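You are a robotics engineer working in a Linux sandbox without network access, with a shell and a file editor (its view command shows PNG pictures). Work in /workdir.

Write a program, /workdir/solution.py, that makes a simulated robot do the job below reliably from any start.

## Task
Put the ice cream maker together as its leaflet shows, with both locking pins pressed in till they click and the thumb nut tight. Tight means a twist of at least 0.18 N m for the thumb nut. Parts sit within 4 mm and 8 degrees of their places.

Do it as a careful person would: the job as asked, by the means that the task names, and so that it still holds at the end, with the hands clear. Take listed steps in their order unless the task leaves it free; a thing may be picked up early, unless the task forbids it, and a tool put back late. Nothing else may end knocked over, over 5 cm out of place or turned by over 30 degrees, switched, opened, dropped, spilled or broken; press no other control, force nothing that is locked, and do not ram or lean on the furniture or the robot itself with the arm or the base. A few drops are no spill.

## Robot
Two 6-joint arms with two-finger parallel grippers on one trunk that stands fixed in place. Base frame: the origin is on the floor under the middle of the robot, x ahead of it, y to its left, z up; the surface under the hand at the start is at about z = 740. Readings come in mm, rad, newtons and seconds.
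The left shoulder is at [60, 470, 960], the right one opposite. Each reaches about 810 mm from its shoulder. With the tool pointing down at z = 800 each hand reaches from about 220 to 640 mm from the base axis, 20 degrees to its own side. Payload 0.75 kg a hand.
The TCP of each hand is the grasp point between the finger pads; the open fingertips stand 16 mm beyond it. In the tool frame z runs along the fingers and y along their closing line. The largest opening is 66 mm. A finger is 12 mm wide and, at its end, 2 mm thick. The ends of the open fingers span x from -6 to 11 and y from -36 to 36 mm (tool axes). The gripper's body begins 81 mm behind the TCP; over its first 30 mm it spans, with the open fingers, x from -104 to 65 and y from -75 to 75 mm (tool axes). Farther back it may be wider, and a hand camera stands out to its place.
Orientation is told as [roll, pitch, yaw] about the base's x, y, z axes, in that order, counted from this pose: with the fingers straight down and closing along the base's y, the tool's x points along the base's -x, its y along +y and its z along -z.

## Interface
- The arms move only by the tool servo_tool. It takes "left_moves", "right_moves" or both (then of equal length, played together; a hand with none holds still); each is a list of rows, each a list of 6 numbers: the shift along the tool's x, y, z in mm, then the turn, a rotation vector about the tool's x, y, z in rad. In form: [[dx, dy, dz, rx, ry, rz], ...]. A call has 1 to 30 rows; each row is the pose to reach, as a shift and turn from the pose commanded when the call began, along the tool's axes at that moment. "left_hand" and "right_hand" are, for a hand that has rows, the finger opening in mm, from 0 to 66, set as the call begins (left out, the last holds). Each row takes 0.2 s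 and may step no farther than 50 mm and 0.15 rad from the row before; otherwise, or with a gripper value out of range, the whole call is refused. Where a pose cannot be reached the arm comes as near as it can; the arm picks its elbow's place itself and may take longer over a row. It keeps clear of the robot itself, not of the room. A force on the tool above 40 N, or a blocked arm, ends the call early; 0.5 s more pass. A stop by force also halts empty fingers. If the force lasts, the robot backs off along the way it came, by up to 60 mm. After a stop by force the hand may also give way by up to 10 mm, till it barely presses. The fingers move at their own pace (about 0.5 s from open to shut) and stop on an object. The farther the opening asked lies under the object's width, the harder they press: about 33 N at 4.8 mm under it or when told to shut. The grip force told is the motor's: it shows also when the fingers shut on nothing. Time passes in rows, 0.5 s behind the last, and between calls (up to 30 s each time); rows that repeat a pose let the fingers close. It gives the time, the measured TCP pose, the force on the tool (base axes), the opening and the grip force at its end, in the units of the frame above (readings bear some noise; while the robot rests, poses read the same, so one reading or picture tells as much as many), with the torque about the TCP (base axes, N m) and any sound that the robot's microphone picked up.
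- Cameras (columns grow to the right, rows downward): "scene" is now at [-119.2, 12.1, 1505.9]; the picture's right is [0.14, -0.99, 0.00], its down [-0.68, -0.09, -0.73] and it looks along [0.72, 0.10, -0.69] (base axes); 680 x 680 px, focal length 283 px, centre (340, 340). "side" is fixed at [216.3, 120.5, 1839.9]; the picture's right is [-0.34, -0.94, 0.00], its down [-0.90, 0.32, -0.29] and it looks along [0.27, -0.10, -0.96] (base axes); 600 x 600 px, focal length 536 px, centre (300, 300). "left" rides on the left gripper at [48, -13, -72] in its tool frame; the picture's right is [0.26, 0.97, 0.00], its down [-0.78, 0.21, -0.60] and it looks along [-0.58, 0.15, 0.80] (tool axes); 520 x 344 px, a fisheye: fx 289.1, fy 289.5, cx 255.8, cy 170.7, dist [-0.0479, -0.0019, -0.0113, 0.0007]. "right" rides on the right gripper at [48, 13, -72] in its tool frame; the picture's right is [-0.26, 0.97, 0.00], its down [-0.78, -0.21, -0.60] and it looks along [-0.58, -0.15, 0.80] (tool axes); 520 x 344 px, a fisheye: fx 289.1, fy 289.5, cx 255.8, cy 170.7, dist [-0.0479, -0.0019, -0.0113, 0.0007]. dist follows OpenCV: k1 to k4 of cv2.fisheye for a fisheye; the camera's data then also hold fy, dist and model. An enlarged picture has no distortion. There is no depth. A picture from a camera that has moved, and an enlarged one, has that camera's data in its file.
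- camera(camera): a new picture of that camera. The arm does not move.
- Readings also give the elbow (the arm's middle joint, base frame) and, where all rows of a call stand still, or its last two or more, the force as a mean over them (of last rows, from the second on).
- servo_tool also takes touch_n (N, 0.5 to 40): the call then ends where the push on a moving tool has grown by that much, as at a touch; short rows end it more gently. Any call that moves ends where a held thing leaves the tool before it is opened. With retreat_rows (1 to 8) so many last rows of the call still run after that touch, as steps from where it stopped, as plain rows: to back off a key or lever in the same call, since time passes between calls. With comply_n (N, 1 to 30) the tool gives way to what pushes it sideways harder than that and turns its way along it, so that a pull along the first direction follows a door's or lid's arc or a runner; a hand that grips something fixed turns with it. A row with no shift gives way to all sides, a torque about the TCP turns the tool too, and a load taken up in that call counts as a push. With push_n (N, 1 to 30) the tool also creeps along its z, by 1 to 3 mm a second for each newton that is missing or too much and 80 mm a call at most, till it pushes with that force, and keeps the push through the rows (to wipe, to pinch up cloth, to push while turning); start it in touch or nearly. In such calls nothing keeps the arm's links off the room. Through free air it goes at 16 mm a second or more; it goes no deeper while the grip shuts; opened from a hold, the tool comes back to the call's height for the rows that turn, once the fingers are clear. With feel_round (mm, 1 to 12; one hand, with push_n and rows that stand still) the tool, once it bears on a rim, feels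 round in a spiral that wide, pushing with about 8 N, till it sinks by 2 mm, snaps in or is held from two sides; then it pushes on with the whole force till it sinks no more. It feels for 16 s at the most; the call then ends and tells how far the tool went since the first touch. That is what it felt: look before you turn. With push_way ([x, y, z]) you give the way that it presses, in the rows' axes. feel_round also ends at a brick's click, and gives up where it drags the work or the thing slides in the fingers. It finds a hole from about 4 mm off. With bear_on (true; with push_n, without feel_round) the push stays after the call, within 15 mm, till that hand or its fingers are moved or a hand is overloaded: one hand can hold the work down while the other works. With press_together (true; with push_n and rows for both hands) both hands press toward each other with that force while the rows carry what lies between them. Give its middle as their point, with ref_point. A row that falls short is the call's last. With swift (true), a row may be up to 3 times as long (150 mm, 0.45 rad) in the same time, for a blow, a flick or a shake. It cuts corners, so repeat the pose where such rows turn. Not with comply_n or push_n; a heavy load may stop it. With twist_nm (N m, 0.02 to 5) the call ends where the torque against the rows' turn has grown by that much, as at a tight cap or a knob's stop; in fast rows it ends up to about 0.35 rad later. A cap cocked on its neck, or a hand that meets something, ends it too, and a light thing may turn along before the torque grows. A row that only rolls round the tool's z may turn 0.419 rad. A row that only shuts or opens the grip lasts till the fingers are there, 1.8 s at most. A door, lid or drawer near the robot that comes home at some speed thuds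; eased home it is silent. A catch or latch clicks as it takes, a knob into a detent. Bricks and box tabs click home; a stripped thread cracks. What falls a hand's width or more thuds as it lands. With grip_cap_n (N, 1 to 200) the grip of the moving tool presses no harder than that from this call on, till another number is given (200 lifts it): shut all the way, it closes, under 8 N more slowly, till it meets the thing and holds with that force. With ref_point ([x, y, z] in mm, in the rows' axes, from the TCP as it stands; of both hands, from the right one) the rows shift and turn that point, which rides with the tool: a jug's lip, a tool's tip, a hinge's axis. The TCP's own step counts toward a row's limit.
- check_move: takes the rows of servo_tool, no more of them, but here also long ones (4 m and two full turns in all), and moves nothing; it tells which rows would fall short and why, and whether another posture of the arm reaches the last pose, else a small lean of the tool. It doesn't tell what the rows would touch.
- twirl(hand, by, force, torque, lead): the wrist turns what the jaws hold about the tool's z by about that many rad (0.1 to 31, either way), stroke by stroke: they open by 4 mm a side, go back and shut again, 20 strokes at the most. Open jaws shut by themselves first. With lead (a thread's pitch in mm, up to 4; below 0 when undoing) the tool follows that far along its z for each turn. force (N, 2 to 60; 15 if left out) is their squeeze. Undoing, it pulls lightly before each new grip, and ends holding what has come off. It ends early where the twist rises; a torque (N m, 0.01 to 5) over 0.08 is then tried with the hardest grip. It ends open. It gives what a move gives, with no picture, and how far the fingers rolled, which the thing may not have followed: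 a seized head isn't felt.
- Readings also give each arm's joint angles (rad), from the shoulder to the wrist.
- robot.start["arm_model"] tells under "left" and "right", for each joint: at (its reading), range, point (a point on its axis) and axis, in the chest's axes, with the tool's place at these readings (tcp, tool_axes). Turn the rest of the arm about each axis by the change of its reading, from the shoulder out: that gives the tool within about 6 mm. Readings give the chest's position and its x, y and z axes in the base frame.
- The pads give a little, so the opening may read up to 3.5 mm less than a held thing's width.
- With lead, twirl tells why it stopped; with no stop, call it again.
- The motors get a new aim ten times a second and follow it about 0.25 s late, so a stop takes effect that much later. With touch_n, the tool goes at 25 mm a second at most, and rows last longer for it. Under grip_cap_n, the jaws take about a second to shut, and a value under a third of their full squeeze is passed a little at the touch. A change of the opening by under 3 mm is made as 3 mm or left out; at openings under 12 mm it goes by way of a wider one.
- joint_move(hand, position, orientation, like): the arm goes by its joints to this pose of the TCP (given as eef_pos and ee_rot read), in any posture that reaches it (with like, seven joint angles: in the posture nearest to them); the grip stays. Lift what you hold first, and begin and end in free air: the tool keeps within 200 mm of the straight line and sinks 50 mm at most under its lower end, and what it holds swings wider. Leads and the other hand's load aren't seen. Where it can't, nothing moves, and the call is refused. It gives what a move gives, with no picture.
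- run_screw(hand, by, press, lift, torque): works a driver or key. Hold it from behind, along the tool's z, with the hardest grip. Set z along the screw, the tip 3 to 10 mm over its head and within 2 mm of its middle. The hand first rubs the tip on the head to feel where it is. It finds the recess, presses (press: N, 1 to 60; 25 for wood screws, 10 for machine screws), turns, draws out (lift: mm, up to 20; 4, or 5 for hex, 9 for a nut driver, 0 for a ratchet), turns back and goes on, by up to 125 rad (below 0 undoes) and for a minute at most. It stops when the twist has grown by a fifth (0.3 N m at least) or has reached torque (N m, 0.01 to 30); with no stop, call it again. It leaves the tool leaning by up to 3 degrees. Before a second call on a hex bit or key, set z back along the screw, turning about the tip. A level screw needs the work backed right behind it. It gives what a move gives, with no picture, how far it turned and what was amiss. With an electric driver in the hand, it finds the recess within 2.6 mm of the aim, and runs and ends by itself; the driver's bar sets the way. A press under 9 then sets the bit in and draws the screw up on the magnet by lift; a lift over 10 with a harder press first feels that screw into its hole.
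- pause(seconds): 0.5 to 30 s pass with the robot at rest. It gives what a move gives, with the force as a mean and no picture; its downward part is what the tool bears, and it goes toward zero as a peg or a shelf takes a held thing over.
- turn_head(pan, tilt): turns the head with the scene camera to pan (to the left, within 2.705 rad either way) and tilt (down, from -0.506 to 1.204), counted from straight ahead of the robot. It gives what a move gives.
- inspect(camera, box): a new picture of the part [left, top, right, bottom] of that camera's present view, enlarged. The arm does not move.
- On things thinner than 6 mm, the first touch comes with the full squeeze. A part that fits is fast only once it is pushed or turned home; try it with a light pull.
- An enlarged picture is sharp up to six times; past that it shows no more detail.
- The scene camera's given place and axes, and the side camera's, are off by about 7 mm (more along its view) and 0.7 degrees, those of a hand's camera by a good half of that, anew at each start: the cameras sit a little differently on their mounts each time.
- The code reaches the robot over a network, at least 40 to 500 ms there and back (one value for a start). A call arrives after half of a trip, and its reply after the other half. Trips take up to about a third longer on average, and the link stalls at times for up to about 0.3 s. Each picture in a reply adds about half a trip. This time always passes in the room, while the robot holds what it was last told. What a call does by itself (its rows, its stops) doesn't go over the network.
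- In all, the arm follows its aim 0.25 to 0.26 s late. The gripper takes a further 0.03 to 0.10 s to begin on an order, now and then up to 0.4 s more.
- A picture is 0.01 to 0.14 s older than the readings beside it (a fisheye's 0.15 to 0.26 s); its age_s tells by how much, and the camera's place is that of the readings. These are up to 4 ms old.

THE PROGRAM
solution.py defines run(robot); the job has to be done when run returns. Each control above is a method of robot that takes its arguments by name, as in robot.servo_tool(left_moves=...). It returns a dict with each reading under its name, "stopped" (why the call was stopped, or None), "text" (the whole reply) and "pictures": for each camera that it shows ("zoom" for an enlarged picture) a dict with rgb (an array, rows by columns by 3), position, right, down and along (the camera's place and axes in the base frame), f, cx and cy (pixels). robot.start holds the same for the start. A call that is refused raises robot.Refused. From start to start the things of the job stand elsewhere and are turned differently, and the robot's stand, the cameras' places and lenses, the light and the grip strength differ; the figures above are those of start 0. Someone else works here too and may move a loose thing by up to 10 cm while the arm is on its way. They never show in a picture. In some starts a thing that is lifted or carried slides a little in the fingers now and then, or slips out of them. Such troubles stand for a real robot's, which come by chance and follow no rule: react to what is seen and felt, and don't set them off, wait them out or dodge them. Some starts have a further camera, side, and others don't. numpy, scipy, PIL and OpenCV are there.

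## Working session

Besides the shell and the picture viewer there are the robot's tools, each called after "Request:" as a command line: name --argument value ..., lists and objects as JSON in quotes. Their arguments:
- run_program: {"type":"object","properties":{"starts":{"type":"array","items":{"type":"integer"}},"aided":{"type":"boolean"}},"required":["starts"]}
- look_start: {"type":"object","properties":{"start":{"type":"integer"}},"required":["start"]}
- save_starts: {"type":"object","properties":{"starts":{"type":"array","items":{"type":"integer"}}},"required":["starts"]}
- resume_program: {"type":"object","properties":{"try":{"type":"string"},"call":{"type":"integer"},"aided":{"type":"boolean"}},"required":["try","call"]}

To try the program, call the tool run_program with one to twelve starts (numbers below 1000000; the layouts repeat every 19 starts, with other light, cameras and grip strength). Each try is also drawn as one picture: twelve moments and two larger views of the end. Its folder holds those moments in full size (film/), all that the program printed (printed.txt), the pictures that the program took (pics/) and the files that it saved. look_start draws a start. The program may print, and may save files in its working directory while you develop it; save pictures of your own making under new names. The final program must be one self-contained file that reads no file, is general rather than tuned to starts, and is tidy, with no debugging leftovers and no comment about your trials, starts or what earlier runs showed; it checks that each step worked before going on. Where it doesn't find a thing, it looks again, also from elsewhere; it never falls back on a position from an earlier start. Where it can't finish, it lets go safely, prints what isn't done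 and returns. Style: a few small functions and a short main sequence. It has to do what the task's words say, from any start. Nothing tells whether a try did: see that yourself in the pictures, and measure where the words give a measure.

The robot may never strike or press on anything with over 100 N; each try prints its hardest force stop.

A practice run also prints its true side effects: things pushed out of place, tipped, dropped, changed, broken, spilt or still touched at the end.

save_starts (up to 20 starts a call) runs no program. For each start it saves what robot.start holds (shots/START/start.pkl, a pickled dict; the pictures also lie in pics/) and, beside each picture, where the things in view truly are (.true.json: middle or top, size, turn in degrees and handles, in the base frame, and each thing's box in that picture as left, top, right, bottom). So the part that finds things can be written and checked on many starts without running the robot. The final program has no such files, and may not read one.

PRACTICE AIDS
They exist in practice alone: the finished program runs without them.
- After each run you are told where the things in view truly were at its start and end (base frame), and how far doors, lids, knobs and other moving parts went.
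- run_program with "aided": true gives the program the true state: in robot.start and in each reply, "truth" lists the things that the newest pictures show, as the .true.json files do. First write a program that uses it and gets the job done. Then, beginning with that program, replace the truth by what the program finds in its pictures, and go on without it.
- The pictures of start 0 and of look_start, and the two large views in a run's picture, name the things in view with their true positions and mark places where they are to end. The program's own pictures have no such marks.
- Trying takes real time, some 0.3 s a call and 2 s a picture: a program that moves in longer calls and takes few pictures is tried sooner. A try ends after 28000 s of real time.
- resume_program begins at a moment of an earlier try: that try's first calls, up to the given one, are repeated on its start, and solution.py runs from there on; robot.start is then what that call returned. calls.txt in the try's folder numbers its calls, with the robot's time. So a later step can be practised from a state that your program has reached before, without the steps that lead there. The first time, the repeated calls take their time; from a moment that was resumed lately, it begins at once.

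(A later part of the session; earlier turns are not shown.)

```bash
cd /workdir; cat src/f_bench.py
```

```text
# ---------------------------------------------------------------- finding things

GOOD_FIT = 0.5
FARTHEST = 685
PAD = shift(3, 0, 10)
LENS = [0.0007, -0.0113, -0.0019, -0.0479, 1]
WIDE = [100, 0, 420, 240]
UPRIGHT, FALLEN = [(0, 0)], [(0, 12), (90, 8)]
TILTS = {BAR: [(0, 3), (0, 15)], PIN: [(105, 6), (90, 10), (0, 8)], NUT: [(0, 2), (0, 25)]}
NAMES = {TUB: "tub", CAN: "can", PACK: "ice pack", DASHER: "dasher", LID: "lid", BAR: "cross bar", PIN: "locking pin",
         CRANK: "crank", NUT: "thumb nut", PACK_TRAY: "tray", CAN_TRAY: "tray"}
TRAYS = (PACK_TRAY, CAN_TRAY)
ON_TABLE = (TUB, *TRAYS)


def lift_of(shape):
    """How far over the table a shape's lowest point may lie."""
    return 0 if shape in ON_TABLE else 16 if shape is BAR else 7


def resting_poses(shape, tilts, places):
    """Random poses of a shape with its middle over these places; each tilt is a mean and a deviation in degrees."""
    mean, deviation = np.transpose(tilts)[:, rng.integers(len(tilts), size=1000)]
    yaw, spin = rng.uniform(-np.pi, np.pi, 1000), rng.choice(circle(8 if shape is DASHER else 4), 1000)
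    poses = turn(Z, yaw) @ turn(X, rng.normal(mean, deviation) * DEG) @ turn(Z, spin) @ shift(*-shape.middle)
    poses[:, Z, 3] -= at(poses, shape.skin)[..., Z].min(1)
    poses = np.resize(poses, (len(places), 4, 4))
    poses[:, :3, 3] += np.c_[places, TABLE + rng.uniform(-1, lift_of(shape) + 1, len(places))]
    return poses


class Evidence:
    """What one view tells for or against poses of a shape, leaving out what known things cover."""

    def __init__(self, view, shape, known):
        self.view, self.shape, self.into_view = view, shape, inv(view.pose)
        self.edges = shape.edges[np.argsort(shape.rank)[:150]]
        self.blockers = view.blockers + [(part.shape, self.into_view @ part.pose) for part in known]
        grid = np.mgrid[2:view.size[Y]:4, 2:view.size[X]:4][::-1]
        rays = np.c_[(grid.reshape(2, -1).T - view.centre) / view.focus, np.ones(grid[0].size)]
        reach = (view.pose[Z, 3] - TABLE - 13) / np.maximum(-along(view.pose, rays)[:, 2:], 0.1)
        covers = [blocker for blocker in self.blockers if blocker[0] not in TRAYS]
        covered = view.hidden(rays * reach, covers).reshape(grid[0].shape)
        self.free = cv2.dilate(cv2.resize(covered.astype(np.uint8), view.size), np.ones((5, 5))) == 0
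        self.clutter = cv2.blur((1 / (1 + (view.distances / 2) ** 2)).mean(0), (41, 41))
        size = int(3 * shape.radius * view.focus / np.median(reach))
        colours = {name: image * self.free for name, image in colour_maps(view.rgb).items() if name in shape.spots}
        self.colours = {name: image - cv2.blur(image, (size, size)) for name, image in colours.items()}

    def lookup(self, points):
        pixels, inside = self.view.pixels(points)
        column, row = np.moveaxis(np.rint(pixels).astype(int), -1, 0)
        return (row, column), inside & self.free[row, column]

    def of_colour(self, poses):
        support, poses = 0, self.into_view @ poses
        for (name, spots), weight, chance in zip(self.shape.spots.items(), (1, 0.5), (0.3, 0.15)):
            where, free = self.lookup(at(poses, spots))
            support += weight * ((self.colours[name][where] - chance) * free).mean(1)
        return support

    def of_edges(self, poses, blur, count=150):
        agree, shown, points = self.view.agreement(self.edges[:count], self.into_view @ poses, blur)
        where, free = self.lookup(points)
        chance = 0.15 + self.clutter[where] * np.sqrt(blur / 2)
        return ((agree - chance) * shown * free).sum(1) / np.maximum(shown.sum(1), 0.4 * count)

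    def of_fit(self, pose):
        """Up to 1 if the shape fits here, and below 0 if it does not; less if little of it shows."""
        pose = self.into_view @ pose
        quality = self.view.fit(self.shape, pose, np.diag(spread(1.5, 2) ** 2), self.blockers)[-1]
        if quality is None:
            return 0
        shown = self.lookup(outline(self.edges, pose)[0])[1].mean()
        return (quality - 0.55) / 0.45 * min(1, 0.2 + 1.3 * shown)


def detect(views, shape, tilts, known):
    """The pose of a shape that these views speak for most, and how much they do."""
    evidence = [Evidence(view, shape, known) for view in views]
    lift, swing = lift_of(shape), 180 / shape.radius
    step = spread([4, 4, 3], [swing * (tilts != UPRIGHT)] * 2 + [swing])

    def likeliest(places, count):
        poses = resting_poses(shape, tilts, places)
        hints = sum(each.of_colour(poses) if shape.spots else each.of_edges(poses, 10, 30) for each in evidence)
        return poses[np.argsort(-hints)[:count]]

    def score(poses, scale):
        middles, lowest = at(poses, shape.middle), at(poses, shape.skin[::5])[..., Z].min(1)
        clash = sum(np.maximum(0, 2 - part.shape.distance(at(inv(part.pose), middles))) for part in known)
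        clash += np.maximum(0, middles[:, X] - FARTHEST)
        clash += np.maximum(0, abs(lowest - TABLE - lift / 2) - lift / 2 - (10 if shape in ON_TABLE + (PIN,) else 3))
        return sum(0.6 * each.of_colour(poses) + each.of_edges(poses, max(2, 8 * scale)) for each in evidence) - 0.05 * clash

    def steps(count):
        return rng.normal(size=(count, 6)) * step @ adjoint(shift(*shape.middle)).T

    places = rng.uniform([180, -620], [FARTHEST, 620], (100000, 2))
    seen = [view.pixels(at(inv(view.pose), np.c_[places, np.full(len(places), TABLE)]))[1] for view in views]
    places = at(likeliest(places[np.any(seen, 0)], 5000), shape.middle)[:, :2]
    results = []
    while len(places) and len(results) < 8 and not any(support > 0.4 * len(views) for _, support in results):
        pose, value = climb(score, likeliest(rng.normal(places[0], 12, (12000, 2)), 1500), steps, 8)
        results.append((pose, (value + sum(each.of_fit(pose) for each in evidence)) / 2))
        places = places[norm(places - places[0], axis=1) > 25]
    return max(results, key=lambda result: result[1])


# ---------------------------------------------------------------- the work place

ROOM = Shape([block([0, -900, 600], [1000, 900, TABLE], lines="", grain=2000),
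              block([-300, -600, 600], [177, 600, 847], lines="", grain=2000),
              block([725, -330, 600], [1000, 330, 1005], lines="", grain=2000)])
BASE = Shape([tube(75, -130, 60, lines="")])
RAISE = np.array([0, -1, 0, 0, 0.8, 0])


def gripper_points(opening):
    """Points on the gripper, and the room to leave round each: the more, the farther from the tips."""
    points = np.vstack([PALM.skin] + [finger.skin + [0, side * opening / 2, 0] for side, finger in zip((-1, 1), FINGERS)])
    return points, 0.07 * (TIP[0] - points[:, Z])


class Bench:
    """The robot and the things in front of it."""

    def __init__(self, robot):
        self.robot, self.belief, self.parts = robot, Belief(), []
        self.locked, self.missed, self.last_seen, self.tight_strokes = [], [], {}, 0
        self.arms = [Arm(robot, self.belief, name) for name in ("left", "right")]
        self.scene = Body(self.belief, "scene", None, None, given_pose(robot.start["pictures"]["scene"]), spread(7, 0.7))

    @property
    def tub(self):
        return self.parts[0]

    def loose(self, *shapes):
        return [part for part in self.parts if part.shape in shapes and part.parent is None]

    def fitted(self, shape):
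        return [part for part in self.parts if part.shape is shape and part.parent in self.parts]

    def forget(self, part):
        self.parts.remove(part)
        self.last_seen[part.shape] = np.r_[part.pose[:2, 3], TABLE]

    def tilts(self, shape):
        """How a part may lean; one that has been lost may have fallen over."""
        return TILTS.get(shape, UPRIGHT) + FALLEN * (shape in self.last_seen)

    def window(self, camera, points):
        """The box in a camera's picture that holds these points."""
        lens, points = self.robot.start["pictures"][camera.name], at(inv(camera.pose), points)
        angle = np.arctan2(norm(points[:, :2], axis=1), points[:, Z]).clip(0, 1.2)
        radius = angle * np.polyval(LENS, angle ** 2) if "dist" in lens else np.tan(angle)
        pixels = unit(points[:, :2]) * radius[:, None] * lens["f"] + [lens["cx"], lens["cy"]]
        size = np.array(lens["rgb"].shape[1::-1])
        half = np.clip(np.ptp(pixels, axis=0).max() / 2 + 5, size[X] / 12, 125 if "dist" in lens else 300)
        middle = np.clip((pixels.min(0) + pixels.max(0)) / 2, half, size - half)
        return np.r_[middle - half, middle + half].astype(int).tolist()

    def look(self, camera, points=None, keep=False):
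        """A view of these points, or a wide one. One to keep stays of use after the camera has moved."""
        box = WIDE if points is None else self.window(camera, points)
        picture = self.robot.inspect(camera=camera.name, box=box)["pictures"]["zoom"]
        for arm in self.arms:
            if camera is arm.camera:
                arm.joints = arm.solve(given_pose(picture) @ inv(arm.mount))
        if keep:
            camera = Body(self.belief, camera.name, parent=camera)
            camera.attach(None)
        view = View(picture, camera)
        view.blockers = [(shape, inv(view.pose) @ pose) for arm in self.arms for shape, pose in arm.blockers()
                         if shape in FINGERS or arm.name != camera.name]
        return view

    def track(self, view, body, slip=None):
        """Corrects the estimates by where the view shows a body. Gives the quality of the fit.

        A slip is an unseen move, as for Body.loosen, that is allowed for if it explains the view better.
        A view from below shows too little of the tub for that.
        """
        expected, slopes = self.belief.relation(body, view.camera)
        cover = slopes @ self.belief.cover @ slopes.T + np.diag(spread(0.2, 0.2) ** 2)
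        others = [(part.shape, inv(view.pose) @ part.pose) for part in self.parts if part is not body]
        others += [blocker for blocker in view.blockers if blocker[0] is not body.shape]
        *fit, quality = view.fit(body.shape, expected, cover, others)
        if slip and quality is not None and quality < 0.8 and (view.pose[Z, Z] < 0 or body.shape not in ON_TABLE):
            *wider, better = view.fit(body.shape, expected, cover + body.doubt(*slip), others)
            if better > max(quality + 0.12, GOOD_FIT + 0.1):
                fit, quality = wider, better
                body.loosen(*slip)
        if quality and quality > GOOD_FIT:
            self.belief.update(body, view.camera, *fit)
        return quality

    def slip(self, part):
        """How a part may move unseen: in the fingers, on the table, or where it sits."""
        for arm in self.arms:
            if part is arm.load:
                return spread([4, 1, 4], [2, 8, 2]), arm.hand.pose @ PAD
        if part.shape in ON_TABLE:
            return spread([8, 8, 0], [0, 0, 4]), part.pose
        if part.shape is DASHER and self.fitted(BAR):
            return spread(1, [0.2, 0.2, 8]), part.pose
        if part.shape is BAR and part.parent:
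            return spread([4, 3, 1], 1), part.pose
        tilt = 10 if part.shape in TILTS and not part.parent else 3
        return spread(3, [tilt, tilt, 8]), shift(*at(part.pose, part.shape.middle))

    def watch(self, cameras, parts, points, doubt=0.1):
        """Looks at these points and corrects the parts' poses. Gives each part's best fit."""
        slips = [self.slip(part) for part in parts]
        for part, (deviations, about) in zip(parts, slips):
            part.loosen((0.1 if part.shape in ON_TABLE else doubt) * deviations, about)
        views = [self.look(camera, points) for camera in cameras]
        fits = np.max([[self.track(view, *each) or 0 for each in zip(parts, slips)] for view in views], 0)
        for arm in self.arms:
            if arm.load is parts[-1] and fits[-1] < GOOD_FIT:
                fits[-1] = self.regain(arm, views)
        return fits

    def regain(self, arm, views):
        """Finds the part in a hand anew after it has slid or swung far. Gives its best fit."""
        def score(poses, scale):
            return sum(each.of_edges(poses, max(2, 10 * scale)) for each in evidence)

        part, pad = arm.load, arm.hand.pose @ PAD
        evidence = [Evidence(view, part.shape, []) for view in views]
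        cover = part.doubt(spread([10, 1, 10], [2, 14, 2]), pad) + part.doubt(spread(0, [0, 0, 20]), shift(*pad[:3, 3]))
        pose, _ = climb(score, part.pose @ exp(draw(cover, 6000)), lambda count: 0.4 * draw(cover, count), 10)
        if sum(each.of_fit(pose) for each in evidence) > 0.3:
            part.put(pose, arm.hand, spread(2, 3), shift(*at(pose, part.shape.middle)))
        return max(self.track(view, part) or 0 for view in views)

    def find(self, shape, views):
        """Adds a part of this shape that the views show and that is not known yet; None if there is none."""
        pose, support = detect(views, shape, self.tilts(shape), self.parts)
        if support < 0.15 * len(views) + (0 if shape in ON_TABLE else 0.1):
            return None
        part = Body(self.belief, NAMES[shape], shape)
        self.lay(part, pose)
        self.parts.append(part)
        for view in views:
            self.track(view, part)
        return part

    def square_up(self, tray, views):
        """Turns a tray by the quarter turns that suit the views best."""
        evidence = [Evidence(view, tray.shape, [part for part in self.parts if part is not tray]) for view in views]
        best = np.argmax([sum(each.of_fit(pose) for each in evidence) for pose in tray.pose @ SQUARE])
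        if best:
            self.lay(tray, tray.pose @ SQUARE[best])
            for view in views:
                self.track(view, tray)

    def relocate(self, thing):
        """Finds the tub or a tray anew if it is no longer where it was."""
        view = self.look(self.scene, around(at(thing.pose, thing.shape.middle), 240))
        if (self.track(view, thing, self.slip(thing)) or 1) < GOOD_FIT:
            others = [part for part in self.loose(*NAMES) if part is not thing]
            pose, support = detect([view], thing.shape, UPRIGHT, others)
            if support > 0.25:
                self.lay(thing, min(pose @ ENDS[:1 + (thing is self.tub)], key=lambda each: norm(each - thing.pose)))
                self.track(view, thing)

    def lay(self, part, pose):
        """Takes a part to lie at about this pose."""
        tilt = 0.2 if self.tilts(part.shape) == UPRIGHT else 8
        if part.shape in ON_TABLE:
            pose = shift(*pose[:2, 3], TABLE) @ turn(Z, heading_of(pose))
        deviations = spread([10, 10, 0.3] if part.shape in ON_TABLE else 4, [tilt, tilt, 4])
        part.put(pose, None, deviations, shift(*at(pose, part.shape.middle)))

    def clearance(self, poses, points, margins, skip=None):
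        """For each pose, the least room that these points have, riding on it, beyond their margins."""
        points = at(poses, points)
        room = ROOM.distance(points)
        things = [(part.shape, part.pose) for part in self.parts if not part.rides_on(skip)]
        for shape, pose in things + [(BASE, arm.shoulder) for arm in self.arms]:
            local = at(inv(pose), points)
            near = ((local > shape.low - 25) & (local < shape.high + 25)).all(-1)
            room[near] = np.minimum(room[near], shape.distance(local[near]))
        return (room - margins).min(-1)

    def travel(self, arm, pose, opening=None):
        """Takes the hand to a pose by the joints, raised on the way as far as need be."""
        points, margins = gripper_points(max(arm.opening, opening or 0))
        if arm.load:
            points = np.vstack([points, at(arm.load.local, arm.load.shape.skin)])
            margins = np.r_[margins, np.zeros(len(arm.load.shape.skin))]
        start, end, best = arm.joints, arm.joints_for(pose), (np.inf, None)
        for up, down in sorted(itertools.product((0, 0.1, 0.2, 0.35, 0.55), repeat=2), key=sum):
            if up + down >= best[0]:
                break
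            path = arm.subdivide(np.array([start, start + up * RAISE, end + down * RAISE, end]), 36, 0.11)
            hands = arm.chain(np.array([(path[:-1] + path[1:]) / 2, path[1:]]) + arm.error(end))[-1].reshape(-1, 4, 4)
            wanted = np.min([norm(hands[:, :3, 3] - place[:3, 3], axis=1) for place in (arm.hand.pose, pose)], 0) / 4
            lack = np.maximum(0, np.minimum(wanted, 18) - self.clearance(hands, points, margins, arm.load))
            best = min(best, (up + down + 0.1 * lack.max(), path[1:]), key=lambda option: option[0])
        arm.move(best[1], opening, 0.7)

    def park(self, arm):
        if not arm.parked():
            self.travel(arm, arm.rest_pose())

    def upper_arm_first(self):
        """The arms in the order in which they can leave without meeting."""
        return sorted(self.arms, key=lambda arm: -at(arm.hand.pose, [0, 0, -WRIST])[Z])

    def make_way(self, working):
        for arm in self.upper_arm_first():
            if arm is not working:
                self.park(arm)

    def nearest_arm(self, pose):
        return min(self.arms, key=lambda arm: apart(pose, arm.shoulder))

    def survey(self, arm, target, heading, distance):
        """A wide view of a point from as straight above as the arm can, the hand turned to this heading."""
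        poses = exp(rng.normal(size=(3000, 6)) * spread(0, [22, 22, 6])) @ turn(Z, heading) @ DOWN
        rays = along(poses @ arm.mount, unit(np.array([0, -0.3, 1])))
        poses[:, :3, 3] = target - distance * rays - at(poses, arm.mount[:3, 3])
        costs = strain(arm.solve(poses)) + 4 * rays[:, Z] + np.maximum(0, 985 - poses[:, Z, 3]) / 5
        self.travel(arm, poses[np.argmin(costs + np.maximum(0, poses[:, X, 3] - 580) / 10)], 66)
        view = self.look(arm.camera, keep=True)
        for thing in self.loose(*ON_TABLE):
            self.track(view, thing)
        return view
```

```bash
cd /workdir; cat src/e_arm.py src/d_belief.py
```

```text
# ---------------------------------------------------------------- arms

UPPER, LOWER, WRIST, BEND = 305.85, 300, 199.8, 0.19596
LOWEST = np.array([-2.2, -1.7, 0.5, -2.3, 0.3, -2.95])
HIGHEST = np.array([2.2, 1.2, 2.8, 2.3, 2.1, 2.95])
DOWN = turn(Y, np.pi)
ROLL = np.eye(6)[5]
SAG = np.array([0, 0.02, 0.3, 0, 0, 0]) * DEG
LAGS = np.array([[-0.19, -0.2, -0.26, -0.2, -0.3, -0.2], [0.19, 1.8, 0.75, 0.3, 0.58, 0.33]]) * DEG
STIFFNESS = 1000 * np.array([300, 280, 550, 300, 400, 50])


def orientation(angles):
    return exp(np.r_[0, 0, 0, Rotation.from_euler("xyz", angles).as_rotvec()]) @ DOWN


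def leeway(joints):
    return np.minimum(joints - LOWEST, HIGHEST - joints)


def strain(joints):
    """A cost for joint angles near their limits, and a prohibitive one beyond them."""
    room = leeway(joints)
    return (np.exp(-np.maximum(room, 0) / [0.1, 0.1, 0.25, 0.3, 0.2, 0.1]) + 100 * (room < 0)).sum(-1)


def line(start, end, step):
    """Poses on the straight way to the end, at most this far apart."""
    change = log(inv(start) @ end)
    count = int(max(norm(change[:3]), 250 * norm(change[3:])) / step) + 1
    return start @ exp(np.outer(np.arange(1, count + 1) / count, change))


class Arm:
    """One arm: its kinematics with the estimated errors of its joints, and its moves."""

    def __init__(self, robot, belief, name):
        self.robot, self.belief, self.name = robot, belief, name
        self.side = 1 if name == "left" else -1
        self.shoulder = shift(60, 470 * self.side, 960)
        self.errors = np.r_[np.zeros(6), SAG]
        self.slot = belief.enrol(self, np.array([1, 1, 1.5, 2, 2, 2.5, 0, 0.05, 0.1, 0.3, 0.3, 0]) * DEG)
        self.hand = Body(belief, name, PALM, self)
        self.fingers = [Body(belief, "finger", shape, self.hand) for shape in FINGERS]
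        self.joints, self.lags = np.zeros(6), LAGS.copy()
        self.load, self.unloaded_lags, self.clicked = None, None, False
        self.read(robot.start)
        self.command = self.joints
        self.mount = inv(self.chain(self.joints)[-1]) @ given_pose(robot.start["pictures"][name])
        self.camera = Body(belief, name, None, self.hand, self.mount, spread(3.5, 0.35))

    def chain(self, joints):
        """The poses of the six joints and of the tool."""
        base, lift, elbow, twist, wrist, roll = np.moveaxis(joints, -1, 0)
        poses = [self.shoulder @ turn(Z, base)]
        for step in (turn(Y, lift + BEND), shift(z=UPPER) @ turn(Y, elbow - BEND), shift(z=LOWER) @ turn(Z, twist),
                     turn(Y, wrist), turn(Z, roll), shift(z=WRIST)):
            poses.append(poses[-1] @ step)
        return np.array(poses)

    def solve(self, poses):
        """The joint angles for tool poses; those out of reach get a stretched elbow."""
        wrist = at(inv(self.shoulder) @ poses, [0, 0, -WRIST])
        x, y, z = np.moveaxis(wrist, -1, 0)
        elbow = np.arccos(np.clip((x * x + y * y + z * z - UPPER ** 2 - LOWER ** 2) / (2 * UPPER * LOWER), -1, 1))
        lift = np.arctan2(np.hypot(x, y), z) - np.arctan2(LOWER * np.sin(elbow), UPPER + LOWER * np.cos(elbow))
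        base = np.arctan2(y, x)
        rest = turn(Y, -lift - elbow) @ turn(Z, -base) @ poses
        return np.stack([base, lift - BEND, elbow + BEND, np.arctan2(rest[..., Y, Z], rest[..., X, Z]),
                         np.arccos(np.clip(rest[..., Z, Z], -1, 1)), np.arctan2(rest[..., Z, Y], -rest[..., Z, X])], -1)

    def axes(self, joints):
        """For each joint, the small change of the tool's pose that turning it makes."""
        poses = self.chain(joints)[:6]
        axes = poses[range(6), :3, [Z, Y, Y, Z, Y, Z]]
        return np.c_[np.cross(poses[:, :3, 3], axes), axes].T

    def torques(self, joints):
        """Roughly what the arm's weight puts on each joint, in N m."""
        poses, axes = self.chain(joints), self.axes(joints)
        masses = ((2, 0.8, poses[2, :3, 3]), (3, 0.6, poses[3, :3, 3]), (6, 0.65, at(poses[6], [0, 0, -105])))
        return sum(-0.00981 * kg * (np.arange(6) < carriers) * (axes[Z] + np.cross(axes[3:].T, place)[:, Z])
                   for carriers, kg, place in masses)

    def error(self, joints):
        return self.errors[:6] + self.errors[6:] * self.torques(joints)

    @property
    def pose(self):
        return self.chain(self.joints + self.error(self.joints))[-1]

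    def slopes(self):
        slopes, axes = np.zeros((6, len(self.belief.cover))), self.axes(self.joints + self.error(self.joints))
        slopes[:, self.slot] = np.c_[axes, axes * self.torques(self.joints)]
        return slopes

    def correct(self, change):
        self.errors = self.errors + change

    def read(self, reply):
        """Takes in the readings after a move. What the joints' errors leave unexplained changes with it."""
        joints = self.solve(shift(*reply[self.name + "_eef_pos"]) @ orientation(reply[self.name + "_ee_rot"]))
        share = np.exp(-norm(joints - self.joints) / 0.6 - 0.03)
        self.hand.local = exp(share * log(self.hand.local))
        self.hand.fade(share)
        self.hand.loosen(spread(0.7, 0.15) * np.sqrt(1 - share ** 2))
        self.joints, self.opening = joints, reply[self.name + "_gripper_width"]
        for side, finger in zip((-1, 1), self.fingers):
            finger.put(self.hand.pose @ shift(y=side * self.opening / 2), self.hand, spread(0.25, 0.1))

    def blockers(self):
        return [(body.shape, body.pose) for body in [self.hand] + self.fingers] + [(FOREARM, self.chain(self.joints)[3])]

    def subdivide(self, path, mm, rad):
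        """The path of joint angles, filled in so that no step of the tool is over these."""
        tools, finer = self.chain(path)[-1], [path[0]]
        for start, end, step in zip(path, path[1:], inv(tools[:-1]) @ tools[1:]):
            count = int(max(norm(step[:3, 3]) / mm, norm(log(step)[3:]) / rad, abs(end - start).max() / 0.2)) + 1
            finer.extend(np.linspace(start, end, count + 1)[1:])
        return path if len(finer) == len(path) else self.subdivide(np.array(finer), 1.1 * mm, 1.1 * rad)

    def call(self, control, **arguments):
        try:
            reply = getattr(self.robot, control)(**arguments)
        except self.robot.Refused as refusal:
            raise Trouble(f"the {self.name} arm refused: {refusal}")
        self.read(reply)
        self.clicked |= "snap" in str(reply.get("heard"))
        return reply

    def play(self, rows, command, **options):
        """Plays rows of the tool that end at these joint angles."""
        reply = self.call("servo_tool", **{self.name + "_moves": rows.tolist()}, **options)
        self.command = self.joints if reply["stopped"] else command
        if reply["stopped"]:
            raise Trouble(f"the {self.name} arm stopped: {reply['stopped']}")
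        return reply

    def send(self, commands, opening=None):
        """Commands these joint angles in turn."""
        commands = self.subdivide(np.vstack([self.command, commands]), 40, 0.12)[1:]
        options = {} if opening is None else {self.name + "_hand": float(opening)}
        while len(commands):
            rows = np.array([log(pose) for pose in inv(self.chain(self.command)[-1]) @ self.chain(commands[:30])[-1]])
            count = 1 + np.argmax(np.r_[norm(np.diff(rows[:, 3:], axis=0), axis=1), 1] > 0.149)
            reply, commands = self.play(rows[:count], commands[count - 1], **options), commands[count:]
        return reply

    def move(self, path, opening=None, learn=0.6):
        """Takes the joints along a path. Each is commanded ahead by the lag that friction gives it,
        and left slack at the end. In free air, a share of what they miss by is learnt as lag."""
        slack, half = self.lags.mean(0), (self.lags[0] - self.lags[1]) / 2
        reached, way, commands = self.joints, np.zeros(6), []
        for joints in path:
            moves = abs(joints - reached) > 0.03 * DEG
            way = np.where(moves, np.sign(joints - reached), way)
            if not commands and len(path) > 1:
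                commands.append(reached - slack - way * half)
            reached = np.where(moves, joints, reached)
            commands.append(reached - slack - way * half)
        reply = self.send(commands + commands[-1:] * 2 + [reached - slack], opening)
        if self.load and self.opening < 1:
            raise Trouble(f"the {self.load.name} has slipped out")
        if norm((self.chain(self.joints) - self.chain(reached))[-1, :3, 3]) > 26:
            raise Trouble(f"the {self.name} arm is held back")
        shares = np.where([way > 0, way < 0], 1, 0.6) * abs(way)
        lags = self.lags + learn * shares * np.clip(self.joints - reached, -2 * DEG, 2 * DEG)
        self.lags = LAGS + np.clip(lags - LAGS, -2.5 * DEG, 2.5 * DEG)
        return reply

    def joints_for(self, pose):
        """The readings at which the hand truly has this pose."""
        joints = self.solve(pose @ inv(self.hand.local))
        return joints - self.error(joints)

    def go(self, pose, step=12, opening=None, learn=0.4):
        return self.move([self.joints_for(each) for each in line(self.hand.pose, pose, step)], opening, learn)

    def home_in(self, pose):
        """Goes to a pose again and again till the hand is near enough, unless it stays far off."""
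        for near, far in zip((1.8, 1.6, 1.8, 2.2, 2.6, 2.6, 3, 3.5), (np.inf, 14, 9, 9, 7, 7, 7, 0)):
            miss = norm((self.hand.pose - pose)[:3, 3])
            if miss < near:
                return
            if miss > far:
                break
            self.go(pose, 7, learn=0.5)
        raise Trouble(f"the {self.name} hand does not get to its place")

    def grip(self, opening):
        return self.send([self.command] * 3, opening)

    def roll(self, angle):
        """Turns the last joint alone to this angle. Gives the twist against it at the end, in N m."""
        calls = 1 + int(abs(angle - self.command[5]) / 2.8)
        by = (angle - self.command[5]) / calls
        shares = np.r_[np.linspace(0, 1, 2 + int(abs(by) / 0.3))[1:], 1, 1]
        for _ in range(calls):
            reply = self.play(np.outer(shares, by * ROLL), self.command + by * ROLL)
        return -self.chain(self.joints)[-1][:3, Z] @ reply[self.name + "_ft_torque"]

    def bear(self, joints, force, tip=(0, 0, 0)):
        """Bears straight down with a point of the hand. Each joint is commanded beyond its angle
        by what it gives way, so that nothing pushes sideways."""
        axes = self.axes(joints)
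        gives = -force * (axes[Z] + np.cross(axes[3:].T, at(self.hand.pose, tip))[:, Z]) / STIFFNESS
        self.send([joints - self.lags.mean(0) + gives] * 4)

    def press(self, end, tip):
        """Bears down ever harder towards the end pose, till something snaps in."""
        trim = np.zeros(6)
        for force in range(6, 64, 3):
            aim = self.joints_for(shift(z=at(self.hand.pose - end, tip)[Z]) @ end)
            trim += 0.5 * (aim - self.joints) * (force > 6)
            if not self.clicked:
                self.bear(aim + trim, force, tip)

    def rest_pose(self):
        return shift(300, 560 * self.side, 1080) @ DOWN

    def parked(self):
        return norm((self.hand.pose - self.rest_pose())[:3, 3]) < 50

    def reset(self):
        """Goes to rest by the joints, which also makes the commanded pose known."""
        pose = self.rest_pose()
        self.call("joint_move", hand=self.name, position=pose[:3, 3].tolist(), orientation=[0, 0, 0])
        self.command, self.lags = self.solve(pose), LAGS.copy()


# ---------------------------------------------------------------- what is known

class Belief:
    """The joint covariance of all estimates."""

    def __init__(self):
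        self.cover, self.estimates = np.zeros((0, 0)), []

    def enrol(self, estimate, deviations):
        old = len(self.cover)
        self.cover = np.pad(self.cover, (0, len(deviations)))
        self.cover[old:, old:] = np.diag(np.square(deviations))
        self.estimates.append(estimate)
        return slice(old, len(self.cover))

    def relation(self, body, camera):
        """A body's pose in another's axes, and how it changes with the estimates."""
        return inv(camera.pose) @ body.pose, adjoint(inv(body.pose)) @ (body.slopes() - camera.slopes())

    def update(self, body, camera, seen, matrix, vector):
        """Takes in a measured pose of a body, given with its information matrix and vector."""
        centred = adjoint(shift(*body.shape.middle))
        model_error = centred @ np.diag(spread(0.1, 0.1) ** 2) @ centred.T
        matrix, vector = (np.linalg.solve(np.eye(6) + matrix @ model_error, x) for x in (matrix, vector))
        done = np.zeros(len(self.cover))
        for _ in range(3):
            expected, slopes = self.relation(body, camera)
            gain = self.cover @ slopes.T @ inv(np.eye(6) + matrix @ slopes @ self.cover @ slopes.T)
            step = gain @ (vector + matrix @ (slopes @ done - log(inv(seen) @ expected))) - done
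            for estimate in self.estimates:
                estimate.correct(step[estimate.slot])
            done += step
        self.cover -= gain @ matrix @ slopes @ self.cover
        self.cover = (self.cover + self.cover.T) / 2


class Body:
    """A part, hand or camera, with an uncertain pose on its parent (None is the room)."""

    def __init__(self, belief, name, shape=None, parent=None, local=EYE, deviations=np.zeros(6)):
        self.belief, self.name, self.shape, self.parent, self.local = belief, name, shape, parent, local
        self.slot = belief.enrol(self, deviations)

    @property
    def pose(self):
        return self.parent.pose @ self.local if self.parent else self.local

    def rides_on(self, other):
        return self is other or (isinstance(self.parent, Body) and self.parent.rides_on(other))

    def slopes(self):
        """How the pose changes with the estimates, in the room's axes."""
        slopes = self.parent.slopes() if self.parent else np.zeros((6, len(self.belief.cover)))
        slopes[:, self.slot] += adjoint(self.pose)
        return slopes

    def correct(self, change):
        self.local = self.local @ exp(change)

    def doubt(self, deviations, about=None):
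        """The covariance of an unseen move that is given along the axes of the pose `about`."""
        mapping = np.eye(6) if about is None else adjoint(inv(self.pose) @ about)
        return mapping * np.square(deviations) @ mapping.T

    def loosen(self, deviations, about=None):
        self.belief.cover[self.slot, self.slot] += self.doubt(deviations, about)

    def fade(self, share):
        self.belief.cover[self.slot] *= share
        self.belief.cover[:, self.slot] *= share

    def put(self, pose, parent, deviations, about=None):
        """Starts afresh at this pose."""
        self.parent, self.local = parent, inv(parent.pose) @ pose if parent else pose
        self.fade(0)
        self.loosen(deviations, about)

    def attach(self, parent):
        """From now on it moves with this parent."""
        pose, slopes = self.pose, self.slopes() - (parent.slopes() if parent else 0)
        mapping = np.eye(len(self.belief.cover))
        mapping[self.slot] = adjoint(inv(pose)) @ slopes
        self.belief.cover = mapping @ self.belief.cover @ mapping.T
        self.parent, self.local = parent, inv(parent.pose) @ pose if parent else pose
```

```bash
cd /workdir; cat src/c_pictures.py; cat tools/dev.py e1.py; ls runs | tail -30
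```

```text
# ---------------------------------------------------------------- pictures

DIRECTIONS = 12


def ramp(value, start, end):
    return np.clip((value - start) / (end - start), 0, 1)


def peaks(image, width):
    """By how much things up to this many pixels wide stand out."""
    return cv2.morphologyEx(image, cv2.MORPH_TOPHAT, np.ones((width, width)))


def colour_maps(rgb):
    r, g, b = np.moveaxis(cv2.GaussianBlur(rgb.astype(np.float32) + 5, (0, 0), 1), 2, 0)
    return {"blue": ramp(b / r, 1.2, 1.6),
            "red": ramp(g / r, 0.66, 0.54) * ramp(b / g, 0.6, 0.8),
            "grey": ramp(b / r, 0.68, 0.82) * ramp(b / r, 1.6, 1.35),
            "black": ramp(r, 110, 80) * ramp(b / r, 0.6, 0.8) * ramp(g / r, 1.45, 1.25),
            "steel": ramp(peaks(np.minimum(b / r, 0.85), 25), 0.08, 0.22),
            "brass": ramp(peaks(-np.minimum(b / g, 0.7), 51), 0.08, 0.18) * ramp(b / g, 0.6, 0.5)}


def edge_distances(image):
    """For each direction, how far each pixel is from an edge that faces that way."""
    dx, dy = (cv2.Sobel(image, cv2.CV_32F, *order) / 8 for order in ((1, 0), (0, 1)))
    facing = np.arctan2(2 * (dx * dy).sum(2), (dx * dx - dy * dy).sum(2)) / 2
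    strength = 1000 * np.sqrt((dx * dx + dy * dy).sum(2))
    edges = cv2.Canny(*[(strength * f(facing)).astype(np.int16) for f in (np.cos, np.sin)], 130, 260, L2gradient=True)
    others = [(edges == 0) | (np.cos(2 * facing - angle) < np.cos(32 * DEG)) for angle in circle(DIRECTIONS)]
    return np.array([cv2.distanceTransform(other.astype(np.uint8), cv2.DIST_L2, 3) for other in others])


def given_pose(picture):
    pose = shift(*picture["position"])
    axes = np.transpose([picture["right"], picture["down"], picture["along"]])
    pose[:3, :3] = Rotation.from_matrix(axes).as_matrix()
    return pose


def outline(edges, poses):
    """Edge points and tangents as a camera sees them at these poses, and which face the camera."""
    point, tangent, face_a, face_b, radius = np.split(edges, [3, 6, 9, 12], 1)
    eye = inv(poses)[..., :3, 3]
    front_a, front_b = (eye @ face.T > (point * face).sum(1) for face in (face_a, face_b))
    rounded = radius[:, 0] > 0
    out = np.cross(tangent[rounded], eye[..., None, :] - point[rounded])
    near = np.minimum(radius[rounded] / norm(out, axis=-1, keepdims=True), 1)
    out, toward = unit(out), unit(np.cross(out, tangent[rounded]))
    out *= np.sign((out * (face_a + face_b)[rounded]).sum(-1, keepdims=True))
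    points = at(poses, point)
    points[..., rounded, :] += along(poses, (out * np.sqrt(1 - near ** 2) + toward * near) * radius[rounded])
    return points, along(poses, tangent), np.where(rounded, front_a != front_b, front_a | front_b)


def climb(score, poses, steps, rounds=6):
    """The best pose that a random search finds, from these poses on; steps draws changes."""
    for k in range(rounds):
        best = poses[np.argsort(-score(poses, 0.7 ** k))[:max(4, len(poses) // 30)]]
        changes = exp(steps(20 * len(best)) * 0.75 ** k)
        poses = np.concatenate([best, np.repeat(best, 20, 0) @ changes])
    scores = score(poses, 0.7 ** rounds)
    return poses[scores.argmax()], scores.max()


class View:
    """An enlarged picture. Points and poses in its methods are in the camera's own axes."""

    def __init__(self, picture, camera):
        self.camera, self.rgb = camera, picture["rgb"]
        self.focus, self.centre = picture["f"], np.array([picture["cx"], picture["cy"]]) - 0.5
        self.size = np.array(self.rgb.shape[1::-1])
        self.image = cv2.GaussianBlur(np.sqrt(self.rgb.astype(np.float32) + 4), (0, 0), 1)
        self.distances, self.blockers = edge_distances(self.image), []

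    @property
    def pose(self):
        return self.camera.pose

    def pixels(self, points):
        """Where points show, and whether that is within the picture."""
        pixels = points[..., :2] / np.maximum(points[..., 2:], 1) * self.focus + self.centre
        clipped = np.clip(pixels, 3, self.size - 4)
        return clipped, (clipped == pixels).all(-1) & (points[..., Z] > 15)

    def directions(self, points, tangents):
        depth = np.maximum(points[..., 2:], 1)
        return (tangents[..., :2] - points[..., :2] / depth * tangents[..., 2:]) * self.focus / depth

    def hidden(self, points, blockers):
        hidden = np.zeros(len(points), bool)
        for shape, pose in blockers:
            hidden |= shape.hides(inv(pose)[:3, 3], at(inv(pose), points))
        return hidden

    def visible_edges(self, shape, pose, blockers, most):
        """Edge rows that show, about 5 pixels apart or else thinned to the given number."""
        points, tangents, shown = outline(shape.edges, pose)
        crowding = shape.rank / (norm(self.directions(points, tangents), axis=1) * EDGE_STEP / 5 + 1e-9)
        rows = np.flatnonzero(shown & (crowding < 1) & self.pixels(points)[1])
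        rows = rows[np.argsort(crowding[rows])][:4 * most]
        points = points[rows]
        hidden = self.hidden(points, [(shape, pose)]) | self.hidden(points - 3 * unit(points), blockers)
        return shape.edges[rows[~hidden][:most]]

    def agreement(self, edges, poses, blur):
        """How well each edge point lies on an edge of the picture, whether it shows, and where."""
        points, tangents, shown = outline(edges, poses)
        pixels, inside = self.pixels(points)
        way = self.directions(points, tangents)
        facing = np.rint(np.arctan2(way[..., 0], -way[..., 1]) * DIRECTIONS / np.pi).astype(int) % DIRECTIONS
        column, row = np.moveaxis(np.rint(pixels).astype(int), -1, 0)
        return 1 / (1 + (self.distances[facing, row, column] / blur) ** 2), shown & inside, points

    def nearest_edges(self, pixels, normals, reach):
        """The offset along each normal to the likeliest edge, and a weight for it."""
        offsets = np.arange(-2 * np.ceil(reach) - 2, 2 * np.ceil(reach) + 3)
        profile = 0
        for side in (-2, 0, 2):
            grid = (pixels + side * normals[:, ::-1] * [-1, 1])[:, None] + offsets[:, None] * normals[:, None]
            profile += cv2.remap(self.image, grid.astype(np.float32), None, cv2.INTER_LINEAR, None, cv2.BORDER_REPLICATE)
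        slope, offsets = norm(profile[:, 2:] - profile[:, :-2], axis=2) / 6, offsets[2:-2]
        before, here, after = slope[:, :-2], slope[:, 1:-1], slope[:, 2:]
        weights = ((here >= before) & (here > after)) * here ** 2 / (here ** 2 + 0.2 ** 2)
        best = np.arange(len(pixels)), np.argmax(weights * np.exp(-0.5 * (offsets / reach) ** 2), 1)
        bend = np.minimum((before - 2 * here + after)[best], -1e-6)
        return offsets[best[1]] + np.clip(0.5 * (before - after)[best] / bend, -0.5, 0.5), weights[best]

    def search(self, edges, pose, cover):
        """The pose, likely under this covariance, at which the edges agree best with the picture."""
        def score(poses, scale):
            agree, shown, _ = self.agreement(edges, poses, max(1.5, blur * scale))
            changes = inv(pose) @ poses
            changes = np.c_[changes[:, :3, 3], Rotation.from_matrix(changes[:, :3, :3]).as_rotvec()]
            return (agree * shown).mean(1) - 0.006 * (changes @ sureness * changes).sum(1)

        sureness = inv(cover)
        scatter = self.pixels(at(pose @ exp(draw(cover, 30)), edges[:, :3]))[0].std(0).mean()
        blur, count = np.clip(scatter / 3, 1.5, 8), int(np.clip(300 * scatter, 300, 4000))
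        return climb(score, pose @ exp(1.3 * draw(cover, count)), lambda n: 0.4 * draw(cover, n))[0]

    def fit(self, shape, expected, cover, blockers):
        """A shape's pose near the expected one: pose, information matrix and vector, and quality.

        The quality is the share of its edge points that lie on edges; None if too few would show.
        """
        edges = self.visible_edges(shape, expected, blockers, 120)
        if len(edges) < 20:
            return expected, None, None, None
        pose = self.search(edges, expected, cover)
        for reach in (3, 2, 1.5, 1.5, 1.2):
            edges = self.visible_edges(shape, pose, blockers, 400) if reach >= 2 else edges
            if len(edges) < 15:
                return expected, None, None, 0
            points, tangents, _ = outline(edges, pose)
            normals = unit(self.directions(points, tangents))[:, ::-1] * [-1, 1]
            offsets, found = self.nearest_edges(self.pixels(points)[0], normals, reach)
            pull = np.c_[normals, -(normals * points[:, :2]).sum(1) / points[:, Z]] * self.focus / points[:, 2:]
            slopes = np.c_[pull, np.cross(points, pull)] @ adjoint(pose)
            weights = found / (1 + (offsets / reach) ** 2) ** 2 / (0.6 + len(edges) / 150)
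            matrix, vector, last = slopes.T * weights @ slopes, slopes.T @ (weights * offsets), pose
            pose = pose @ exp(np.linalg.solve(matrix + inv(cover), vector + inv(cover) @ log(inv(pose) @ expected)))
        tolerance = max(1.2, 0.3 * self.focus / norm(pose[:3, 3]))
        return last, matrix, vector, np.mean((found > 0.25) & (abs(offsets) < tolerance))


# ---- development hooks
import pickle as _pk, time as _time, io as _io, os as _os, traceback as _tb
np.set_printoptions(precision=2,suppress=True,linewidth=200)
_T0=_time.time();_LOG=open('log.txt','w');_N={'call':0,'pic':0,'clock':0};_REC=[];_TRU={};_TN={TUB:'ice cream tub',CAN:'cream can',PACK:'ice pack',DASHER:'dasher',LID:'cream can lid',BAR:'cross bar',PIN:'locking pin',CRANK:'hand crank',NUT:'thumb nut',PACK_TRAY:'ice pack tray',CAN_TRAY:'cream can tray'};_TR=[]
def note(*a,show=False):
    s=' '.join('%.2f'%x if isinstance(x,(float,np.floating)) else str(x) for x in a)
    _LOG.write('[%d %.0f %.0f] %s\n'%(_N['call'],_N['clock'],_time.time()-_T0,s));_LOG.flush()
    if show: print(s)
def d6(T): return log(T)*[1,1,1,57.3,57.3,57.3]
class Spy:
    def __init__(s,r): s.r=r;s.start=r.start;s.Refused=r.Refused;s.truth=r.start.get('truth')
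    def __getattr__(s,k):
        def f(**kw):
            r=getattr(s.r,k)(**kw);_N['call']+=1;_N['clock']=r.get('clock',_N['clock'])
            if 'truth' in r: s.truth=r['truth'];_TRU.update({n:[(t.get('centre'),t.get('yaw'),t.get('tilt')) for t in r['truth'] if t['name']==n] for n in {t['name'] for t in r['truth']}})
            if k=='inspect': _N['pic']+=1
            q=dict(r);q['pictures']={n:{**p,'rgb':cv2.imencode('.png',p['rgb'])[1]} for n,p in r.get('pictures',{}).items()};_REC.append((k,kw,q))
            if r.get('stopped') or k not in('servo_tool','inspect','joint_move') or any(w in r['text'] for w in('heard',)):
                note('TEXT',k,[l for l in r['text'].split('\n') if not l.startswith(('left_','right_','chest','head','clock','truth'))][:6])
            return r
        return f
_track=Bench.track
def _t(self,view,body,*a):
    p0=inv(view.pose)@body.pose;q=_track(self,view,body,*a)
    if q is not None:
        p=inv(view.pose)@body.pose;c=shift(*body.shape.middle)
        note('  pic',view.n,view.camera.name,'f%d'%view.focus,body.name,float(q),d6(inv(p0@c)@p@c).round(1))
        B=[(x.shape,inv(view.pose)@x.pose) for x in self.parts if x is not body]+[b for b in view.blockers if b[0] is not body.shape]
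        E=view.visible_edges(body.shape,p,B,400);_TR.append((view.n,view.camera.name,_SN[body.shape],q,p,[(_SN[a],c) for a,c in B]))
        for u in view.pixels(outline(E,p)[0])[0] if len(E) else []: cv2.circle(view.im,tuple(int(x) for x in u*8),7,(0,255,0) if q>GOOD_FIT else (255,0,255),-1,cv2.LINE_AA,3)
    cv2.imwrite('v%03d.jpg'%view.n,view.im[...,::-1],[1,90]);return q
Bench.track=_t
_look=Bench.look
def _l(self,*a,**k):
    v=_look(self,*a,**k);v.n=_N['pic'];v.im=v.rgb.copy();return v
Bench.look=_l
_move=Arm.move
def _m(self,path,*a,**k):
    r=_move(self,path,*a,**k);T=self.chain(path[-1])[-1];H=self.chain(self.joints)[-1]
    note('  move',self.name,len(path),self.hand.pose[:3,3].round(),'err',(H-T)[:3,3].round(1),'w',self.opening);return r
Arm.move=_m
_grip=Arm.grip
def _g(self,o):
    r=_grip(self,o);note('grip',self.name,o,self.opening,r[self.name+'_grip_force'],r[self.name+'_ft_force']);return r
Arm.grip=_g
_detect=detect
def detect(views,shape,*a):
    t=_time.time();p,s=_detect(views,shape,*a);note('detect',NAMES[shape],len(views),float(s),at(p,shape.middle).round(),'tilt',round(np.degrees(np.arccos(min(1,p[2,2])))),'%.1fs'%(_time.time()-t));return p,s
_plan=Plan.__init__
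def _pl(s,bench,arm,part,goals,rise,*a):
    t=_time.time();_plan(s,bench,arm,part,goals,rise,*a);g=s.grasp
    note('plan',arm.name,part.name,part.pose[:3,3].round(),'cost',float(s.cost),'w',g.width,g.opening,'pitch',round(np.degrees(np.arccos(-g.pose[2,2]))),'q',arm.solve(part.pose@g.pose).round(1),arm.solve(s.goal@g.pose).round(1),'%.1fs'%(_time.time()-t))
Plan.__init__=_pl
_roll=Arm.roll
def _r(s,a):
    r=_roll(s,a);note('  roll',float(a),float(r),s.joints[5],s.opening,s.hand.pose[:3,3].round(1));return r
Arm.roll=_r
def _wrap(cls,name,post):
    f=getattr(cls,name)
    def g(self,*a,**k):
        try: r=f(self,*a,**k)
        except Trouble as t: note('TROUBLE in',name,t);raise
        post(self,r,a);return r
    setattr(cls,name,g)
def _true(p):
    c=_TRU.get(_TN[p.shape]);m=at(p.pose,p.shape.middle)
    if not c: return ''
    x=min(c,key=lambda x:norm(m-x[0]));return 'TRUE %s est-true %s'%(x,(m-x[0]).round(1))
_sight=sight
def sight(b,plan,r):
    _sight(b,plan,r);note('SIGHT',plan.part.name,'tilt',round(np.degrees(np.arccos(min(1,plan.part.pose[2,2])))),_true(plan.part))
_fish=fish_out
def fish_out(*a): note('FISH OUT',show=True);return _fish(*a)
def _off(s): return d6(inv(s.base.pose@s.seat)@s.part.pose).round(1)
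_wrap(Insertion,'look',lambda s,r,a:note('LOOK',s.part.name,_off(s),'base',d6(inv(s.bench.parts[0].pose)@s.base.pose if s.base.parent else s.base.pose).round(1),'hand',d6(inv(DOWN)@s.part.local).round(1) if s.arm.load else '',_true(s.part)))
_wrap(Insertion,'aim',lambda s,r,a:note('AIM',s.part.name,a,_off(s)))
_wrap(Insertion,'sink',lambda s,r,a:note('SINK',s.part.name,a,r,_off(s)))
_wrap(Insertion,'rub',lambda s,r,a:note('RUB',s.part.name,a,r,_off(s)))
_wrap(Insertion,'settle',lambda s,r,a:note('SEATED',s.part.name,_off(s)))
_TI=Trouble.__init__
def _ti(s,*a): note('Trouble:',*a);_TI(s,*a)
Trouble.__init__=_ti
_SH={k:v for k,v in list(globals().items()) if isinstance(v,Shape)};_SH.update(F0=FINGERS[0],F1=FINGERS[1])
_SN={v:k for k,v in _SH.items()}
class _P(_pk.Pickler):
    def persistent_id(s,o):
        if isinstance(o,Spy): return 'robot'
        if isinstance(o,Shape): return [k for k,v in _SH.items() if v is o][0]
        if isinstance(o,type) and globals().get(o.__name__) is o: return 'class '+o.__name__
def checkpoint(name,state):
    with open('ck_%s.pkl'%name,'wb') as f: _P(f,2).dump(state)
    note('CHECKPOINT',name,'call',_N['call']+_N.get('base',0))
def restore(path,robot):
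    class U(_pk.Unpickler):
        def persistent_load(s,k): return robot if k=='robot' else globals()[k[6:]] if k.startswith('class ') else _SH[k]
    robot.start=_pk.load(open(_os.path.dirname(path)+'/rec.pkl','rb'))[0]
    tag='CHECKPOINT '+_os.path.basename(path)[3:-4]+' ';_N['base']=int([l for l in open(_os.path.dirname(path)+'/log.txt') if tag in l][0].split()[-1])
    return U(open(path,'rb')).load()
def txt(r): return [l[:400] for l in r['text'].split('\n') if not l.startswith(('left','right_','right j','chest','head','truth','clock'))]
def tru(robot,name): return [(t['centre'],t['yaw'],t['tilt']) for t in robot.truth or [] if t['name']==name]
def one(b,shape): return [p for p in b.parts if p.shape is shape][0]
def guarded(main):
    def run(robot):
        robot=Spy(robot);t=_time.time()
        try: main(robot)
        except Exception: note(_tb.format_exc()[-500:],show=True)
        note('calls',_N['call'],'pics',_N['pic'],'clock',_N['clock'],'real %.0f'%(_time.time()-t),show=True)
        _pk.dump((robot.start,_REC),open('rec.pkl','wb'));_pk.dump(_TR,open('tracks.pkl','wb'))
    return run
_undone=undone;_draw=draw_near;_recover=recover;_put=put_aside
def draw_near(b):
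    n=sum(p.parent is not None for p in b.parts)+len(b.locked);checkpoint('%d_%d'%(n,_N['call']+_N.get('base',0)),b);_draw(b)
def recover(b):
    print('  at call',_N['call']+_N.get('base',0));checkpoint('trouble_%d'%(_N['call']+_N.get('base',0)),b);_recover(b)
def put_aside(b,arm,g): note('PUT ASIDE',arm.load.name,show=True);_put(b,arm,g)
def go_on(bench,most=10):
    for _ in range(most):
        try: return assemble(bench)
        except Trouble as trouble:
            print("Trying again:", trouble);recover(bench)
    print("Not fitted:", ", ".join(undone(bench)))
def resume(name,robot):
    b=restore('/workdir/runs/'+name,robot)
    for k,v in dict(locked=[],missed=[],last_seen={}).items(): b.__dict__.setdefault(k,v)
    for a in b.arms: a.__dict__.setdefault('clicked',False)
    return b
@guarded
def run(robot):
    go_on(Bench(robot))
035_start160
035_start161
035_start162
035_start164
035_start165
035_start166
036_start171
036_start173
036_start175
036_start177
036_start178
036_start179
036_start180
036_start182
036_start186
036_start187
036_start188
036_start189
037_start171
037_start190
037_start191
037_start193
037_start195
037_start196
037_start199
037_start200
037_start202
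037_start203
037_start204
037_start207
```

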